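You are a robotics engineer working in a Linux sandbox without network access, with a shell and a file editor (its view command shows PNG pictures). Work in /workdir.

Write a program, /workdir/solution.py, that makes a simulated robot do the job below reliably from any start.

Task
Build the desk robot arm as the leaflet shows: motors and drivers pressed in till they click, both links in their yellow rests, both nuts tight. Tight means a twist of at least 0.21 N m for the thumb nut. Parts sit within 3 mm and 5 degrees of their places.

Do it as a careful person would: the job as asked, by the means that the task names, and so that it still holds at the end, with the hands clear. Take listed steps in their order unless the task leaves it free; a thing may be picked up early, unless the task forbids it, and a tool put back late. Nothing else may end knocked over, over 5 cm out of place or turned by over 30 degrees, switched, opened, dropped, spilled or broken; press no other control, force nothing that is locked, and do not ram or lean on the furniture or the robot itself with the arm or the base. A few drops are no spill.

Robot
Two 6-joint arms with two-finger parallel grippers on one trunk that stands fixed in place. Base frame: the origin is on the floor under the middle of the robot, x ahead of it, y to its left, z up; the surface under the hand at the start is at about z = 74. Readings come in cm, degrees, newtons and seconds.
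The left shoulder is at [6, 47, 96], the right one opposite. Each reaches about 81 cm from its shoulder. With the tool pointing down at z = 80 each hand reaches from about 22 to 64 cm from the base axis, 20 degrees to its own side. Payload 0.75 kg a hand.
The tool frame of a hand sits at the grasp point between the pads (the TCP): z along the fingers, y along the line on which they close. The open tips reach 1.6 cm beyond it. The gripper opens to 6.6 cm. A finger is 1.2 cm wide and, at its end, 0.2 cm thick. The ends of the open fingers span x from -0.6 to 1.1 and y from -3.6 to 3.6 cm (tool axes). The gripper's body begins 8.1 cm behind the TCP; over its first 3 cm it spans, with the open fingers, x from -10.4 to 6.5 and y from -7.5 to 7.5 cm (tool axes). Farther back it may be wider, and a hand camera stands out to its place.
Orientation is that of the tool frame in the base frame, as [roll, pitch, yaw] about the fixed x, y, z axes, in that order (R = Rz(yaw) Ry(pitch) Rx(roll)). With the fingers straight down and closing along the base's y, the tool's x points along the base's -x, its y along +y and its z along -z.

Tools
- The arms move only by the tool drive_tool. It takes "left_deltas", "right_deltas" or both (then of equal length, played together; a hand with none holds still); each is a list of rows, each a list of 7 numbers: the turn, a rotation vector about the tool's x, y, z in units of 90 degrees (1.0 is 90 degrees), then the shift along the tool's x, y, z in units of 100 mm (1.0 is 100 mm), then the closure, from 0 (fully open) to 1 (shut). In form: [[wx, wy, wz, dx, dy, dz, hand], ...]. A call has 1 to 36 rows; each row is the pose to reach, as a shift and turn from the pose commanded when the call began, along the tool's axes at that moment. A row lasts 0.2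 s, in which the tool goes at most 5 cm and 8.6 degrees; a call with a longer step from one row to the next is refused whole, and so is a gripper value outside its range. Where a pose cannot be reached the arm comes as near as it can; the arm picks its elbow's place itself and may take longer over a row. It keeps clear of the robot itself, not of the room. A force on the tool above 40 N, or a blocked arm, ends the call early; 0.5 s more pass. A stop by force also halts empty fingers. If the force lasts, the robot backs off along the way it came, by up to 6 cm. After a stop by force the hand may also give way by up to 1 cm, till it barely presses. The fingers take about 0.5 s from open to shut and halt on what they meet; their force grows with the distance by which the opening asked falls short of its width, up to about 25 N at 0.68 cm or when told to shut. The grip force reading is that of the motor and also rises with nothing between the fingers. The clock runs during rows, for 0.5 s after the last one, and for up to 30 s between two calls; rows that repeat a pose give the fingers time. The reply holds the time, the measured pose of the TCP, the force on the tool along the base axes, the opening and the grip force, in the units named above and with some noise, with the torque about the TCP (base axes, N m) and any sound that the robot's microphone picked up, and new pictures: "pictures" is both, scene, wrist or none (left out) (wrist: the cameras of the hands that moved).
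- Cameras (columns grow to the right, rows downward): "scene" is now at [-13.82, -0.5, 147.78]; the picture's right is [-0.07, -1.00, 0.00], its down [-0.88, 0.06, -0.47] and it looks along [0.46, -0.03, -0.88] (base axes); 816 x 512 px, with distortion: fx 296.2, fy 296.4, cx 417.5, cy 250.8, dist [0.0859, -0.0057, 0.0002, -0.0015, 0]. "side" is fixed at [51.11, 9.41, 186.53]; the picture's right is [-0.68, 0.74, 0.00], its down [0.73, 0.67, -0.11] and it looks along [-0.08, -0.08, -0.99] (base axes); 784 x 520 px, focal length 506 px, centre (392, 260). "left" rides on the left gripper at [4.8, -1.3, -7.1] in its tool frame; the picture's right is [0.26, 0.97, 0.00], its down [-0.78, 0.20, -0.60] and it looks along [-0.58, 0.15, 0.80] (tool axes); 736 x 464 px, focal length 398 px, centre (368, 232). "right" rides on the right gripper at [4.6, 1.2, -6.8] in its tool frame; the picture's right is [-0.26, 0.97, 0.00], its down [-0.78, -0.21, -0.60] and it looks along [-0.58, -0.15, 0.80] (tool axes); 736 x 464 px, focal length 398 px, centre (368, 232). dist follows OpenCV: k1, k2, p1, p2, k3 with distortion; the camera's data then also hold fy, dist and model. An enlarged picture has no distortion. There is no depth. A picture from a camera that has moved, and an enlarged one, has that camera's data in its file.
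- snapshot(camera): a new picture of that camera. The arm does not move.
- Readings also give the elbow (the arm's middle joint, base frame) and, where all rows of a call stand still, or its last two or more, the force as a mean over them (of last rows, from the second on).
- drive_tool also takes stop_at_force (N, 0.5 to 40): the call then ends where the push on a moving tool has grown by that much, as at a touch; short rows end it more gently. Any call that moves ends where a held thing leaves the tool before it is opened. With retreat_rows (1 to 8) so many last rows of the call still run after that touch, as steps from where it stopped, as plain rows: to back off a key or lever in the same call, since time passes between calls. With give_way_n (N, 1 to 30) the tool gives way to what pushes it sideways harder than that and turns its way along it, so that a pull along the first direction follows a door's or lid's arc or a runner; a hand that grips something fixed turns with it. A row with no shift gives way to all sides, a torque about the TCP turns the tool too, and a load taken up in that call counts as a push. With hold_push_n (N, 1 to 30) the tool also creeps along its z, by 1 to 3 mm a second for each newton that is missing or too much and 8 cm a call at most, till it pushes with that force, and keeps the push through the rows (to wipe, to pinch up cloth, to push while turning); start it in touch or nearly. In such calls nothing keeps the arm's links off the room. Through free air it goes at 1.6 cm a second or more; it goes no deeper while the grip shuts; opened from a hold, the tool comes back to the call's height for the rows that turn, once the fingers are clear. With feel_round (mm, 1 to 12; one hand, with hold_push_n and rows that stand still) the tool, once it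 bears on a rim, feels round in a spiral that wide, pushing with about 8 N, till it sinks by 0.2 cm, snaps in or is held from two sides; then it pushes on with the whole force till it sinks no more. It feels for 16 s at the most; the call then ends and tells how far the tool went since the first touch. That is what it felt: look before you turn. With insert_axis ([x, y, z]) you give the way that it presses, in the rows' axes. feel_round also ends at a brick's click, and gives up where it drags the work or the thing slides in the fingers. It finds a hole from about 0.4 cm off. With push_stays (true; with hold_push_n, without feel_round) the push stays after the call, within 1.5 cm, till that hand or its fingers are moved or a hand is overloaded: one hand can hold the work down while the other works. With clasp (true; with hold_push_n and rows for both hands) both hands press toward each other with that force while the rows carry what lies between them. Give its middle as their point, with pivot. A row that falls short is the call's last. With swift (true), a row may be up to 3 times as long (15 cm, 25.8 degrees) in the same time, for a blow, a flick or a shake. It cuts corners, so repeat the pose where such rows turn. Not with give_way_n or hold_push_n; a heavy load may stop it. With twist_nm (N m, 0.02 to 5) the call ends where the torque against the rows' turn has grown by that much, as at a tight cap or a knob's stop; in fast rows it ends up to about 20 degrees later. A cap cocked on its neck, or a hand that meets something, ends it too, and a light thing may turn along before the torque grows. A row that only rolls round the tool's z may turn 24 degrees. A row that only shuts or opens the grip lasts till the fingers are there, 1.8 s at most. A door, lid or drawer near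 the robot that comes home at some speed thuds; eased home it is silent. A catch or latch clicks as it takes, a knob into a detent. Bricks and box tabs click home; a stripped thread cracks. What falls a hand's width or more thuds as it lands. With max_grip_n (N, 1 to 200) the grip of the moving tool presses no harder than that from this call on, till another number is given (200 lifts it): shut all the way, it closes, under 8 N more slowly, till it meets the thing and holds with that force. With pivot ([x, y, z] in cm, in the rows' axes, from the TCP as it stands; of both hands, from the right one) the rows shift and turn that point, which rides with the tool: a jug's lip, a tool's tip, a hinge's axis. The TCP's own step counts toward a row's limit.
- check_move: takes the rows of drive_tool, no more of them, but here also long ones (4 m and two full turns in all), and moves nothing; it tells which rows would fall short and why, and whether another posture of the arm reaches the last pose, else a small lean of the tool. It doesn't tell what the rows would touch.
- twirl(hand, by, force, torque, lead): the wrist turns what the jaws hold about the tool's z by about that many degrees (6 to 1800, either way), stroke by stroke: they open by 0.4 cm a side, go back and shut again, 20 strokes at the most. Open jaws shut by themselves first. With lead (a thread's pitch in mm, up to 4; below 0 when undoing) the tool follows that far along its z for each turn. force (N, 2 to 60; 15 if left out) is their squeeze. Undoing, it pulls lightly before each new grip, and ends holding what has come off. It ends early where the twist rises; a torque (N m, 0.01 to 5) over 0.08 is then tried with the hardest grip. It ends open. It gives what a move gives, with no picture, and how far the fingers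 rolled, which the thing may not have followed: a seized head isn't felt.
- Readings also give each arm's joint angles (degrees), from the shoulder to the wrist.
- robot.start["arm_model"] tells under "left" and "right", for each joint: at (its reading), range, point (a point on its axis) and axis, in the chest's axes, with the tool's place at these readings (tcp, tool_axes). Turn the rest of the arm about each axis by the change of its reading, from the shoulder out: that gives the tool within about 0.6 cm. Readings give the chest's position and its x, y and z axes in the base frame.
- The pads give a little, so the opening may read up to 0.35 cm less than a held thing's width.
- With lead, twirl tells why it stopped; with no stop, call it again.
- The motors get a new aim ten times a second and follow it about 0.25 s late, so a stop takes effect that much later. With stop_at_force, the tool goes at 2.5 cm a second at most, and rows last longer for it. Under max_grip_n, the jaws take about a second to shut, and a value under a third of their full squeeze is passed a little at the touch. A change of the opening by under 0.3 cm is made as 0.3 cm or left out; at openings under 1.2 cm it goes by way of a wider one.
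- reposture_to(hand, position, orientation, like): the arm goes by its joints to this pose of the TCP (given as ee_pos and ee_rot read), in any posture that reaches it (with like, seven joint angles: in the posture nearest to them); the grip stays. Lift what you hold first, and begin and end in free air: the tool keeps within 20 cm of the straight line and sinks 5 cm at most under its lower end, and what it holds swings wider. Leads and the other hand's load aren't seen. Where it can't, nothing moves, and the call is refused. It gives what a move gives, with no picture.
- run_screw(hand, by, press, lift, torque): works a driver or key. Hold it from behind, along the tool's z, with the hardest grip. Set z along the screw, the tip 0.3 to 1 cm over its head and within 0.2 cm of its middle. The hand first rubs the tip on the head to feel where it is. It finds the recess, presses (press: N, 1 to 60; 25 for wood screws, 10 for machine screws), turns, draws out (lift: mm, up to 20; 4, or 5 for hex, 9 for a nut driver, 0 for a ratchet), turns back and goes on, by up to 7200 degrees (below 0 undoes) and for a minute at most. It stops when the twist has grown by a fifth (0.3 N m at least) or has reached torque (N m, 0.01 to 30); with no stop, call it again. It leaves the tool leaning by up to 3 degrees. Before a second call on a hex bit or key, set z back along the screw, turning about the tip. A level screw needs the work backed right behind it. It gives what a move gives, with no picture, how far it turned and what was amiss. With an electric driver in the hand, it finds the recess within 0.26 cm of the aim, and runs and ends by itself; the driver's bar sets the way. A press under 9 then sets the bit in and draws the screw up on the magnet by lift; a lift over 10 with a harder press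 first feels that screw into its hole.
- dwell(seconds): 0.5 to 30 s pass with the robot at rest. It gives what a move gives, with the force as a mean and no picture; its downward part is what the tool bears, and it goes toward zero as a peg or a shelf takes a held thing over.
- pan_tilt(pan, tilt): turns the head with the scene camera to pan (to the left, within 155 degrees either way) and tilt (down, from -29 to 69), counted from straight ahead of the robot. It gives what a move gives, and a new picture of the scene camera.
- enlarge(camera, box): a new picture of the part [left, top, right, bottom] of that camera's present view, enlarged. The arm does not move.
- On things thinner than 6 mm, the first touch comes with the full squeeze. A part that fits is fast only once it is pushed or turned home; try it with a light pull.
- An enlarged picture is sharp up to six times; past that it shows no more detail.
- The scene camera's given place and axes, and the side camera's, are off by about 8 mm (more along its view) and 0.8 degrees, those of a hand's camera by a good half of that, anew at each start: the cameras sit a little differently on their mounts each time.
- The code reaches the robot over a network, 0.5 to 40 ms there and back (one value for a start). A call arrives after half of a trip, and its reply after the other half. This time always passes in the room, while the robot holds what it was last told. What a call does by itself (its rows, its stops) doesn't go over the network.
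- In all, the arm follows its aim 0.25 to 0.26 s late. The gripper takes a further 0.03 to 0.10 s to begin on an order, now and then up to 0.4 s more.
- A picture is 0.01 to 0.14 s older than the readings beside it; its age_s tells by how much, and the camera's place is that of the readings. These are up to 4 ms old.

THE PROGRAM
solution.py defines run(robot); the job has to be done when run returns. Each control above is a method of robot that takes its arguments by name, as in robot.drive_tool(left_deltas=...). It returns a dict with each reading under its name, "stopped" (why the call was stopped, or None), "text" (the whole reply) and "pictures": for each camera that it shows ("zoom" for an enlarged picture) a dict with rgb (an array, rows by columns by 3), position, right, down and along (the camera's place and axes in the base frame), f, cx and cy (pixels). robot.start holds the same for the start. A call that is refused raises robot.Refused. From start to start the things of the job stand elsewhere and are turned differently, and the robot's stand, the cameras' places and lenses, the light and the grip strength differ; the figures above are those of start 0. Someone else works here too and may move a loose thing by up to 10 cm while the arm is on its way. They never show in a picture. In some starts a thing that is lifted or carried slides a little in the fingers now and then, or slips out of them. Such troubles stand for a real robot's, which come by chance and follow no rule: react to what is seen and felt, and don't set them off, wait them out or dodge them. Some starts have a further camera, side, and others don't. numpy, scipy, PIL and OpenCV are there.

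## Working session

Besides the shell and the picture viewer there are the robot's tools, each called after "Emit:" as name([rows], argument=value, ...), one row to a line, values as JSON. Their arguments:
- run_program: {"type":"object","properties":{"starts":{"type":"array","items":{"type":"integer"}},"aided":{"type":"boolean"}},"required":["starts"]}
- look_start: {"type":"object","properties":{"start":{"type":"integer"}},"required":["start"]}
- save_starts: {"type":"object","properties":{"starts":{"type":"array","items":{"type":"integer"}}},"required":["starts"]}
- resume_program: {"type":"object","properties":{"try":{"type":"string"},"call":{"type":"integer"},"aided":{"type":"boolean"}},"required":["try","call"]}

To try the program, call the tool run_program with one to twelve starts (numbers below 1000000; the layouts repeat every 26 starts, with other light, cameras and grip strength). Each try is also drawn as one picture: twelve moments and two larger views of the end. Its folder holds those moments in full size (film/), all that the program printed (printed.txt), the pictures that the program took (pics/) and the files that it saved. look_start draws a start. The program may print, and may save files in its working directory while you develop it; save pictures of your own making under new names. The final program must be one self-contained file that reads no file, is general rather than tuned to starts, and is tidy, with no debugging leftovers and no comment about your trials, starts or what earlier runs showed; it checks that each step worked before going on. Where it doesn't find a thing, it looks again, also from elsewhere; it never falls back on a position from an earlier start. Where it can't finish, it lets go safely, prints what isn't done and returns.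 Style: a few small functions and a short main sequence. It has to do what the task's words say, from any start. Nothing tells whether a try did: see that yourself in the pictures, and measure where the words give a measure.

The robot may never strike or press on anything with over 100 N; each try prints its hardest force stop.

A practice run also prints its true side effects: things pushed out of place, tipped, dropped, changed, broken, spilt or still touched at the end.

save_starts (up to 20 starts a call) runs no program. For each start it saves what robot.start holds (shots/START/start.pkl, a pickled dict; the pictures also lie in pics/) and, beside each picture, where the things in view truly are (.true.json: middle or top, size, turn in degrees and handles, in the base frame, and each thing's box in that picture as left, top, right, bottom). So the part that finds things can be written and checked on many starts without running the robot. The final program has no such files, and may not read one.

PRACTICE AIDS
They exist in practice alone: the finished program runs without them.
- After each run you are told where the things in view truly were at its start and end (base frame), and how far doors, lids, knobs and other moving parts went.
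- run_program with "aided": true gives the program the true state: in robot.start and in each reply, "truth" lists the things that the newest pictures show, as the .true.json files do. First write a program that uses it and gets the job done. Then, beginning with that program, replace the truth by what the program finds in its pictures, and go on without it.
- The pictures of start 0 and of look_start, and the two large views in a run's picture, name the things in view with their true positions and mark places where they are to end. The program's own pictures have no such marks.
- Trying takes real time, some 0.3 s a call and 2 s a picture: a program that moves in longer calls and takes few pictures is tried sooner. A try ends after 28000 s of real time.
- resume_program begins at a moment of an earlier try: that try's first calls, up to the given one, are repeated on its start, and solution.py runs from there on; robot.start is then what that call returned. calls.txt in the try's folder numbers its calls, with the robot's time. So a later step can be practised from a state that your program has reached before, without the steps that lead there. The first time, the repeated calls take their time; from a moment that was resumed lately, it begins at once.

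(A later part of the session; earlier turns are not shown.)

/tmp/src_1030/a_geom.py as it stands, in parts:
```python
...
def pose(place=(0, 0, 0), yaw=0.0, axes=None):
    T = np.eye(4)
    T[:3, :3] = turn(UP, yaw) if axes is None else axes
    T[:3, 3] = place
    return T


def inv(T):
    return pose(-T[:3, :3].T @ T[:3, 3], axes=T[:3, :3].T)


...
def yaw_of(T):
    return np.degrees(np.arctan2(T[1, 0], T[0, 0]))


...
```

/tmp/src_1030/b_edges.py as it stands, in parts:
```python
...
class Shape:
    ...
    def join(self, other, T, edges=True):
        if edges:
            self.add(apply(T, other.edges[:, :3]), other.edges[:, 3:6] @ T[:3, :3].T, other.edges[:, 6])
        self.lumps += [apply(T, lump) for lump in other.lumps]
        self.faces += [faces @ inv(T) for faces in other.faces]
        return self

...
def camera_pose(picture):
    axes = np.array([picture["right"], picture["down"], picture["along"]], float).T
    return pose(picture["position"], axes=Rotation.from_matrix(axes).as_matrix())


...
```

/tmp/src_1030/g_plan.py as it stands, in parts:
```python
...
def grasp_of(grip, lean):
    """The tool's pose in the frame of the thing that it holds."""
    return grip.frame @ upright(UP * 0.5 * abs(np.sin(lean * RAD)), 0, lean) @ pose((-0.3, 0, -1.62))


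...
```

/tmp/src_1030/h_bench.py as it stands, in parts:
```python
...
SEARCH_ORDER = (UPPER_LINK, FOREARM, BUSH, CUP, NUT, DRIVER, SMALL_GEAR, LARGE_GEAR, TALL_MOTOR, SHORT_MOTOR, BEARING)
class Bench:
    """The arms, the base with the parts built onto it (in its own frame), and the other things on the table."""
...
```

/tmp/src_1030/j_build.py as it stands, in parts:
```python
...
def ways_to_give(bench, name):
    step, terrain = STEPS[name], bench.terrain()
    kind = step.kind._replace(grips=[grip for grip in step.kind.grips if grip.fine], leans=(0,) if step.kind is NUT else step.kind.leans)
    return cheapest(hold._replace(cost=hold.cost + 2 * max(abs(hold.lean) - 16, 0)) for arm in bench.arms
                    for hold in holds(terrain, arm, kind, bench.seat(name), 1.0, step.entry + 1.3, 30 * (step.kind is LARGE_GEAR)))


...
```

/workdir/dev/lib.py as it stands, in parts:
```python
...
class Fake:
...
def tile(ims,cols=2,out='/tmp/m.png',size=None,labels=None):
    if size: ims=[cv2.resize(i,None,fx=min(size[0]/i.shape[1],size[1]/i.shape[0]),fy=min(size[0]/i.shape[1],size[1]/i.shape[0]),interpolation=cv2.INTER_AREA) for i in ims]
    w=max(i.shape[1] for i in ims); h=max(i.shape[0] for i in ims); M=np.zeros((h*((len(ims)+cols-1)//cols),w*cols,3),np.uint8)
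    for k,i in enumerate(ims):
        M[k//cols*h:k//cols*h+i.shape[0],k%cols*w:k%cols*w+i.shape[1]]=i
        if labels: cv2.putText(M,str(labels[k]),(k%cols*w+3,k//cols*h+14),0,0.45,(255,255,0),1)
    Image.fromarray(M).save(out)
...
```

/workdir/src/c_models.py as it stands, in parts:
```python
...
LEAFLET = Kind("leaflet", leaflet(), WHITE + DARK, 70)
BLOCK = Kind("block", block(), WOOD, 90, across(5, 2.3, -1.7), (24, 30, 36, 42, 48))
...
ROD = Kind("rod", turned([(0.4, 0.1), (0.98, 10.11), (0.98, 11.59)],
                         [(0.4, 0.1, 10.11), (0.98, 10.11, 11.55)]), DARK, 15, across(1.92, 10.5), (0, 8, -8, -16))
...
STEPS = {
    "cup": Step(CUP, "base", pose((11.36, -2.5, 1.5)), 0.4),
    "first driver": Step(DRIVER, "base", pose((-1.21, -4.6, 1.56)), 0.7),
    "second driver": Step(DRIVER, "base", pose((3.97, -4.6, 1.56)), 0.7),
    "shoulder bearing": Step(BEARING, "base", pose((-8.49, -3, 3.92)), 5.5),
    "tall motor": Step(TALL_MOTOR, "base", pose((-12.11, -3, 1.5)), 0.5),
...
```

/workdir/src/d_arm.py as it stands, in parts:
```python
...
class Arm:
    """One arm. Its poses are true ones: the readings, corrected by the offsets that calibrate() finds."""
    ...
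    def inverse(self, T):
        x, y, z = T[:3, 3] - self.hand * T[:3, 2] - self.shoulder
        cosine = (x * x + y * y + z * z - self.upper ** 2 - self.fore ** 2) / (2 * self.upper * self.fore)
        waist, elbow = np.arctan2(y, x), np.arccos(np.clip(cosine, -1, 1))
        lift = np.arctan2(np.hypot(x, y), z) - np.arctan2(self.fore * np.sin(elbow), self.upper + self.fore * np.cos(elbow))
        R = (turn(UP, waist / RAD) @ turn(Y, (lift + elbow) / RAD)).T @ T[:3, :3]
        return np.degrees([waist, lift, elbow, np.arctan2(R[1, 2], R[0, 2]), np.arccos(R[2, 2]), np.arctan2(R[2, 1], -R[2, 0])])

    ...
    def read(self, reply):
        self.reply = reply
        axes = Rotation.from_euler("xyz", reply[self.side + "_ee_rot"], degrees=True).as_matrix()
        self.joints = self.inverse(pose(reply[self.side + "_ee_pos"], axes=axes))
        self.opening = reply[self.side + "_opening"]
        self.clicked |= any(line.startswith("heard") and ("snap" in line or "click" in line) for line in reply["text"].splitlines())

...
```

View /tmp/m.png

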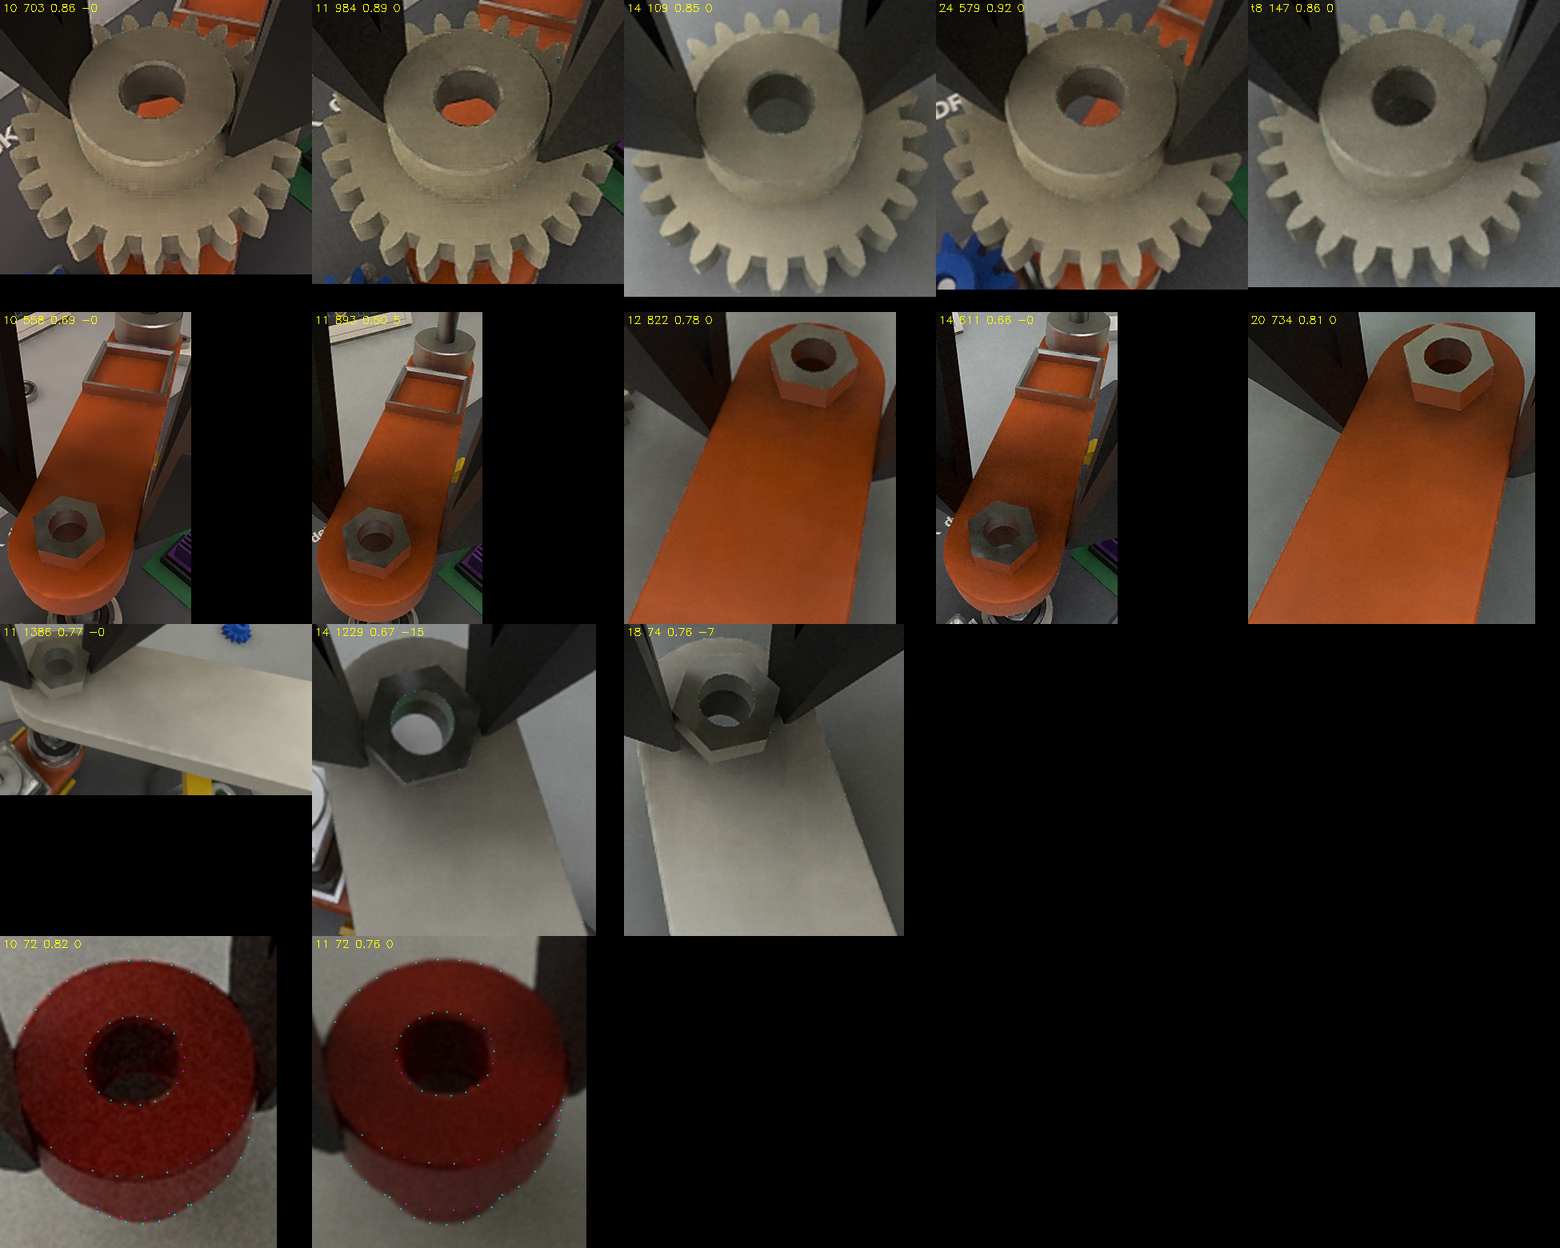

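```bash
cd /workdir; for s in 20 12; do sed -n '/===== tall motor/,$p' runs/027_start$s/log.txt | grep -E "take|shift|AGAIN|HOP|survey" | cut -c1-110 | head -24; done; cat > /tmp/t.py <<'EOF'
exec(open('/workdir/dev/lib.py').read())
KINDS = {k.name: k for k in SEARCH_ORDER + (LEAFLET,BLOCK,ROD)}
Arm.find_mount=lambda s,p:inv(s.tool)@camera_pose(p)
for yaw,y in ((-90,-2),(90,-2),(90,-8),(90,4)):
    B=Bench(Fake(20)); B.base=pose((37,y,74),yaw); print('BASE',yaw,y)
    for name,st in STEPS.items():
        g=ways_to_give(B,name); o=[]
        for side in ('left','right'):
            hs=sorted([h for h in g.values() if h.arm.side==side],key=lambda h:h.cost)
            o.append('%s n%d '%(side[0],len(hs))+' '.join('%d:%.0f(e%.0f)'%(h.lean,h.cost,h.arm.inverse(h.pose@grasp_of(h.grip,h.lean))[2]) for h in hs[:3]))
        print('  %-20s %-45s %s'%(name,*o))
        B.built[name]=B.built.get(st.parent,np.eye(4))@st.seat
EOF
python3 /tmp/t.py
```

```text
646 737 shift to [42. 21.]
646 737 take tall motor left 0 [30.14 30.09]
673 769 take tall motor left 40 [42.21 20.87]
690 791   HOP tall motor left 40 (0, 0) 28.37
715 812 shift to [53.2 21. ]
715 812 take upper link left 0 [53.72 27.57]
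739 861 shift to [59.2 27. ]
739 861 take upper link left 0 [53.47 20.93]
759 902 shift to [53.2 18. ]
759 902 take upper link left 0 [59.38 27.1 ]
781 944 shift to [59.2 27. ]
781 944 take upper link left 0 [53.7  17.93]
802 993 shift to [53.2 18. ]
802 993 take upper link left 0 [59.36 26.95]
822 1038 AGAIN there is no way to fetch the upper link
830 1043 survey [37.69 -1.66] 88.24 []
830 1043 shift to [59.2 27. ]
830 1043 take upper link left 0 [53.25 17.9 ]
851 1095 shift to [53.2 18. ]
851 1095 take upper link left 0 [59.23 26.92]
871 1141 shift to [59.2 27. ]
871 1141 take upper link left 0 [53.41 17.74]
896 1194 shift to [53.2 18. ]
896 1194 take upper link left 0 [59.15 27.18]
660 728 take tall motor left 40 [53.25 19.57]
692 779 AGAIN the base is not where it was
701 785 survey [37.62 -2.24] 89.51 []
701 785 take tall motor left 40 [53.28 19.21]
718 816   HOP tall motor left 40 (0, 0) 27.53
731 826   HOP tall motor left 40 (1, 0) 34.79
741 833   HOP tall motor left 40 (-1, 0) 34.16
764 850   HOP tall motor left 40 (0, 1) 33.39
780 863   HOP tall motor left 40 (0, -1) 24.62
802 881 shift to [51.  24.8]
802 881 take upper link left 0 [54.22 36.38]
827 927 shift to [60. 45.]
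827 927 take upper link left 0 [51.65 24.75]
846 975 shift to [51.  24.8]
846 975 take upper link left 0 [60.02 45.27]
859 1013 AGAIN the upper link slipped out of the fingers
870 1022 survey [37.61 -2.24] 89.45 []
870 1022 shift to [60. 45.]
870 1022 take upper link left 0 [52.12 25.34]
890 1075 shift to [51.  24.8]
890 1075 take upper link left 0 [60.64 44.84]
910 1120 shift to [60. 45.]
910 1120 take upper link left 0 [51.1  25.03]
932 1171 shift to [51.  24.8]
BASE -90 -2
  cup                  l n0                                          r n11 8:2(e94) 16:4(e101) -8:7(e94)
  first driver         l n15 0:1(e50) 0:2(e50) 8:4(e56)              r n15 0:1(e56) 0:2(e56) -8:3(e44)
  second driver        l n11 8:3(e41) 16:5(e53) -8:6(e43)            r n11 -8:3(e63) 0:4(e72) 8:6(e65)
  shoulder bearing     l n12 0:0(e70) 8:2(e79) -8:2(e59)             r n11 8:3(e35) 16:4(e50) -8:7(e36)
  tall motor           l n12 0:1(e79) 8:3(e86) -8:3(e72)             r n9 16:9(e29) -16:10(e33) 22:19(e41)
  upper link           l n8 0:0(e65) 8:2(e75) -8:2(e54)              r n10 8:6(e30) 16:6(e39) -8:7(e32)
  shoulder small gear  l n12 0:0(e78) -8:2(e69) 8:2(e86)             r n9 16:6(e31) -16:10(e33) 22:18(e44)
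  shoulder large gear  l n12 0:0(e69) 8:2(e78) -8:2(e58)             r n11 8:4(e33) 16:4(e49) -16:8(e51)
  shoulder nut         l n1 0:0(e69)                                 r n0 
  elbow bearing        l n10 16:4(e45) -16:8(e44) -8:11(e30)         r n12 0:0(e46) 8:2(e59) -8:4(e45)
  short motor          l n7 8:2(e48) 0:2(e31) 16:4(e60)              r n12 0:2(e40) 8:4(e46) -8:5(e47)
  forearm link         l n25 16:4(e43) -16:13(e29) 16:15(e27)        r n56 0:0(e52) 0:0(e45) 0:1(e45)
  elbow small gear     l n12 8:2(e45) 16:4(e58) 0:5(e31)             r n12 0:1(e36) 8:2(e51) 16:4(e63)
  elbow large gear     l n10 16:4(e43) -16:10(e44) -8:13(e27)        r n12 0:0(e44) 8:2(e57) 16:4(e68)
  elbow nut            l n0                                          r n1 0:0(e44)
  bush                 l n7 22:28(e20) -24:29(e27) 28:32(e37)        r n12 0:0(e83) 8:2(e91) -8:2(e74)
  rod                  l n0                                          r n4 0:0(e81) 8:2(e89) -8:2(e72)
BASE 90 -2
  cup                  l n11 8:4(e70) -8:5(e70) 16:5(e77)            r n0 
  first driver         l n10 -16:9(e42) 16:11(e30) -16:11(e32)       r n15 0:2(e41) 0:2(e41) 8:3(e50)
  second driver        l n1 0:5(e36)                                 r n6 16:5(e44) 8:7(e31) -8:8(e34)
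  shoulder bearing     l n7 22:25(e26) -24:29(e33) 28:32(e40)        r n12 0:0(e68) 8:2(e77) -8:2(e57)
  tall motor           l n2 40:66(e31) 46:76(e39)                    r n12 0:1(e76) 8:3(e82) -8:3(e70)
  upper link           l n4 22:19(e34) 28:31(e46) 34:45(e55)         r n23 0:2(e67) 0:3(e67) 8:4(e70)
  shoulder small gear  l n2 34:49(e29) 40:60(e41)                    r n12 0:0(e75) 8:2(e84) -8:2(e65)
  shoulder large gear  l n2 28:34(e39) 34:49(e49)                    r n12 0:0(e67) 8:2(e76) -8:2(e56)
  shoulder nut         l n0                                          r n1 0:0(e67)
  elbow bearing        l n12 0:0(e47) 8:2(e59) 16:4(e70)             r n12 0:0(e48) 8:2(e60) -8:4(e45)
  short motor          l n6 8:2(e44) 16:4(e57) 0:9(e25)              r n11 0:2(e56) 8:4(e60) -8:4(e50)
  forearm link         l n53 0:0(e45) 0:1(e46) 0:2(e50)              r n43 0:0(e46) 0:1(e39) 0:1(e47)
  elbow small gear     l n12 8:3(e41) 16:4(e55) -8:6(e40)            r n12 0:0(e53) 8:2(e64) -8:3(e39)
  elbow large gear     l n12 0:0(e45) 8:2(e58) 16:4(e68)             r n12 0:0(e45) 8:2(e58) 16:4(e69)
  elbow nut            l n1 0:0(e44)                                 r n1 0:0(e45)
  bush                 l n12 0:0(e63) 8:2(e73) -8:2(e52)             r n7 22:20(e31) -24:27(e37) 28:33(e42)
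  rod                  l n4 0:0(e61) 8:2(e71) -8:2(e49)              r n0 
BASE 90 -8
  cup                  l n11 8:4(e54) -8:5(e54) 16:5(e62)            r n0 
  first driver         l n1 -24:38(e26)                              r n15 0:1(e61) 0:2(e61) -8:3(e52)
  second driver        l n0                                          r n7 8:3(e55) 0:4(e44) 16:5(e63)
  shoulder bearing     l n1 40:69(e28)                               r n12 0:0(e81) 8:2(e89) -8:2(e72)
  tall motor           l n0                                          r n12 0:1(e88) 8:3(e93) -8:3(e82)
  upper link           l n2 34:53(e26) 40:60(e39)                    r n23 0:2(e80) 0:3(e81) 8:4(e82)
  shoulder small gear  l n0                                          r n12 0:0(e86) -8:2(e78) 8:2(e94)
  shoulder large gear  l n0                                          r n12 0:0(e80) 8:2(e88) -8:2(e71)
  shoulder nut         l n0                                          r n1 0:0(e80)
  elbow bearing        l n11 8:3(e35) 16:4(e50) -8:7(e36)            r n12 0:0(e67) 8:2(e77) -8:2(e57)
  short motor          l n5 16:6(e31) 22:18(e44) 28:31(e54)          r n12 0:2(e73) 8:4(e76) -8:4(e69)
  forearm link         l n35 8:4(e33) 16:4(e49) 16:6(e39)            r n62 0:0(e62) 0:0(e66) 0:1(e67)
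  elbow small gear     l n9 16:7(e27) -16:10(e30) 22:18(e41)         r n12 0:0(e70) 8:2(e80) -8:2(e60)
  elbow large gear     l n11 8:4(e32) 16:4(e48) -16:8(e43)           r n12 0:0(e66) 8:2(e75) -8:2(e55)
  elbow nut            l n0                                          r n1 0:0(e65)
  bush                 l n12 0:0(e44) 8:2(e57) 16:4(e68)             r n11 16:4(e47) 8:4(e29) -16:8(e44)
  rod                  l n4 0:2(e41) 8:2(e55) -8:4(e45)              r n1 -16:8(e45)
BASE 90 4
  cup                  l n11 8:4(e82) -8:5(e83) 16:6(e88)            r n0 
  first driver         l n14 0:2(e39) 0:2(e40) 8:3(e49)              r n12 16:9(e33) -16:9(e44) -16:10(e35)
  second driver        l n8 -8:3(e48) 0:4(e58) 8:5(e50)              r n2 22:28(e25) 28:37(e37)
  shoulder bearing     l n11 16:4(e44) -16:8(e43) 8:10(e25)          r n12 0:0(e50) 8:2(e62) -8:4(e35)
  tall motor           l n8 -16:18(e21) 22:22(e32) -24:27(e38)       r n12 0:1(e62) 8:3(e70) -8:3(e53)
  upper link           l n5 8:4(e34) 16:4(e50) 22:18(e59)            r n18 0:2(e49) 0:3(e50) 8:4(e53)
  shoulder small gear  l n9 -16:12(e26) 16:13(e21) 22:19(e37)        r n12 0:0(e60) 8:2(e71) -8:2(e48)
  shoulder large gear  l n8 16:4(e43) -16:10(e44) 8:12(e23)          r n12 0:0(e49) 8:2(e61) -8:4(e44)
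  shoulder nut         l n0                                          r n1 0:0(e49)
  elbow bearing        l n12 0:0(e67) 8:2(e76) -8:2(e56)             r n11 8:3(e36) 16:4(e51) -8:7(e37)
  short motor          l n8 0:0(e53) 8:2(e65) -8:3(e39)              r n11 0:4(e29) 8:4(e38) 16:6(e45)
  forearm link         l n74 0:0(e66) 0:1(e66) 0:2(e69)              r n29 8:4(e34) 16:4(e50) 16:4(e44)
  elbow small gear     l n12 0:0(e51) 8:2(e63) -8:3(e37)             r n12 8:3(e43) 16:4(e56) -8:6(e42)
  elbow large gear     l n12 0:0(e65) 8:2(e75) -8:2(e54)             r n11 8:4(e33) 16:4(e49) -16:8(e43)
  elbow nut            l n1 0:0(e65)                                 r n0 
  bush                 l n12 0:0(e77) 8:2(e86) -8:2(e68)             r n1 40:70(e23)
  rod                  l n4 0:0(e75) 8:2(e84) -8:2(e66)              r n0 
```

```bash
cd /workdir; sed -n '/===== short motor/,$p' runs/027_start8/log.txt | cut -c1-170 | head -14; cat > /tmp/t.py <<'EOF'
exec(open('/workdir/dev/lib.py').read())
S=pickle.load(open('runs/027_start8/state_short_motor.pkl','rb'))
for n,T in S['loose']: print(n,T[:3,3],'%.0f'%yaw_of(T),end='; ')
fs=sorted(f for f in glob.glob('runs/027_start8/v13[1-4]*.jpg'))[1:5]
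tile([np.asarray(Image.open(f)) for f in fs],2,labels=fs,size=(800,520))
EOF
python3 /tmp/t.py; grep -i "side eff\|truly" runs/027_start8/*.txt | head -3
```

```text
1313 1557 ===== short motor cpu 113.32
1313 1557 shift to [ 54. -42.]
1313 1557 take short motor right -16 [ 64.15 -25.16]
1319 1569   seen 0.76 122 [-0.07 -0.28  0.03 -0.05 -0.06  0.65]
1322 1572   seen 0.74 121 [-0.   -0.04 -0.05 -0.08 -0.07  0.  ]
1324 1574    STOP drive_tool stopped in row 4 (right hand): the force on the tool passed its limit at 40 N (the readings are from after the stop)
1324 1574 AGAIN stopped in row 4 (right hand): the force on the tool passed its limit at 40 N (the readings are from after the stop); the commanded pose is now the measur
1334 1585 survey [36.22 -1.35] -92.06 []
1334 1585 shift to [ 57. -42.]
1334 1585 take short motor right 28 [ 64.21 -25.16]
1339 1601   seen 0.83 136 [ 0.14  0.39 -0.09  0.01 -0.17  0.5 ]
1342 1603   seen 0.77 134 [-0.04  0.01  0.03 -0.   -0.13 -0.23]
1345 1607    STOP drive_tool stopped in row 3 (right hand): the force on the tool passed its limit at 44 N (the readings are from after the stop)
1345 1607 AGAIN stopped in row 3 (right hand): the force on the tool passed its limit at 44 N (the readings are from after the stop); the commanded pose is now the measur
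leaflet [69.28 12.93 73.7 ] 7; block [ 56.4  -29.12  73.98] -38; rod [ 56.4  -29.12  74.38] -38; forearm link [ 56.39 -17.47  73.97] -164; bush [ 34.77 -22.74  74.  ] -7; nut [ 37.7  -30.6   73.98] -8; small gear [73.07 51.54 73.99] 11; large gear [ 30.   -33.01  74.  ] 1; short motor [ 64.15 -25.16  74.01] 6; 
```

View /tmp/m.png

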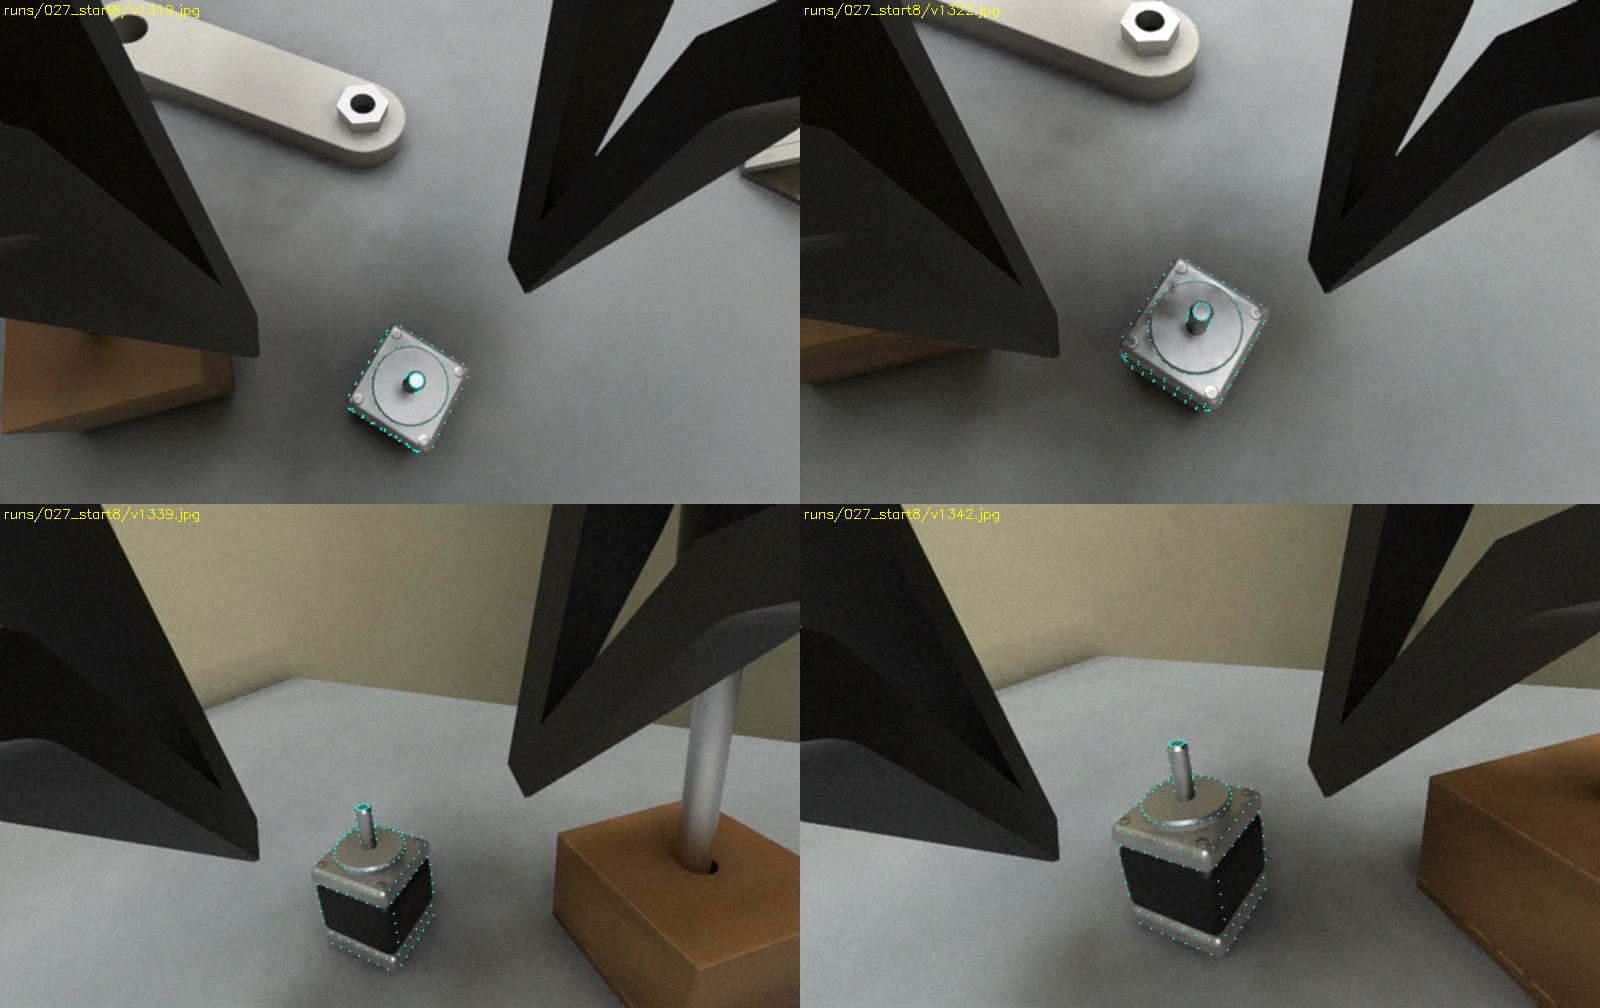

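```bash
cd /workdir; ls; wc -l src/*.py exp/*.py
```

```text
__pycache__
dev
exp
pics
runs
shots
solution.py
src
start0
   73 src/a_geom.py
  178 src/b_edges.py
  245 src/c_models.py
  180 src/d_arm.py
   79 src/e_calib.py
   72 src/f_find.py
   96 src/g_plan.py
  106 src/h_bench.py
  209 src/i_hands.py
  256 src/j_build.py
   63 exp/common.py
   20 exp/drag.py
   53 exp/drag2.py
   21 exp/loops.py
   25 exp/main.py
   14 exp/mount.py
   48 exp/parts.py
   36 exp/steer.py
   34 exp/stiff.py
    5 exp/survey.py
 1813 total
```

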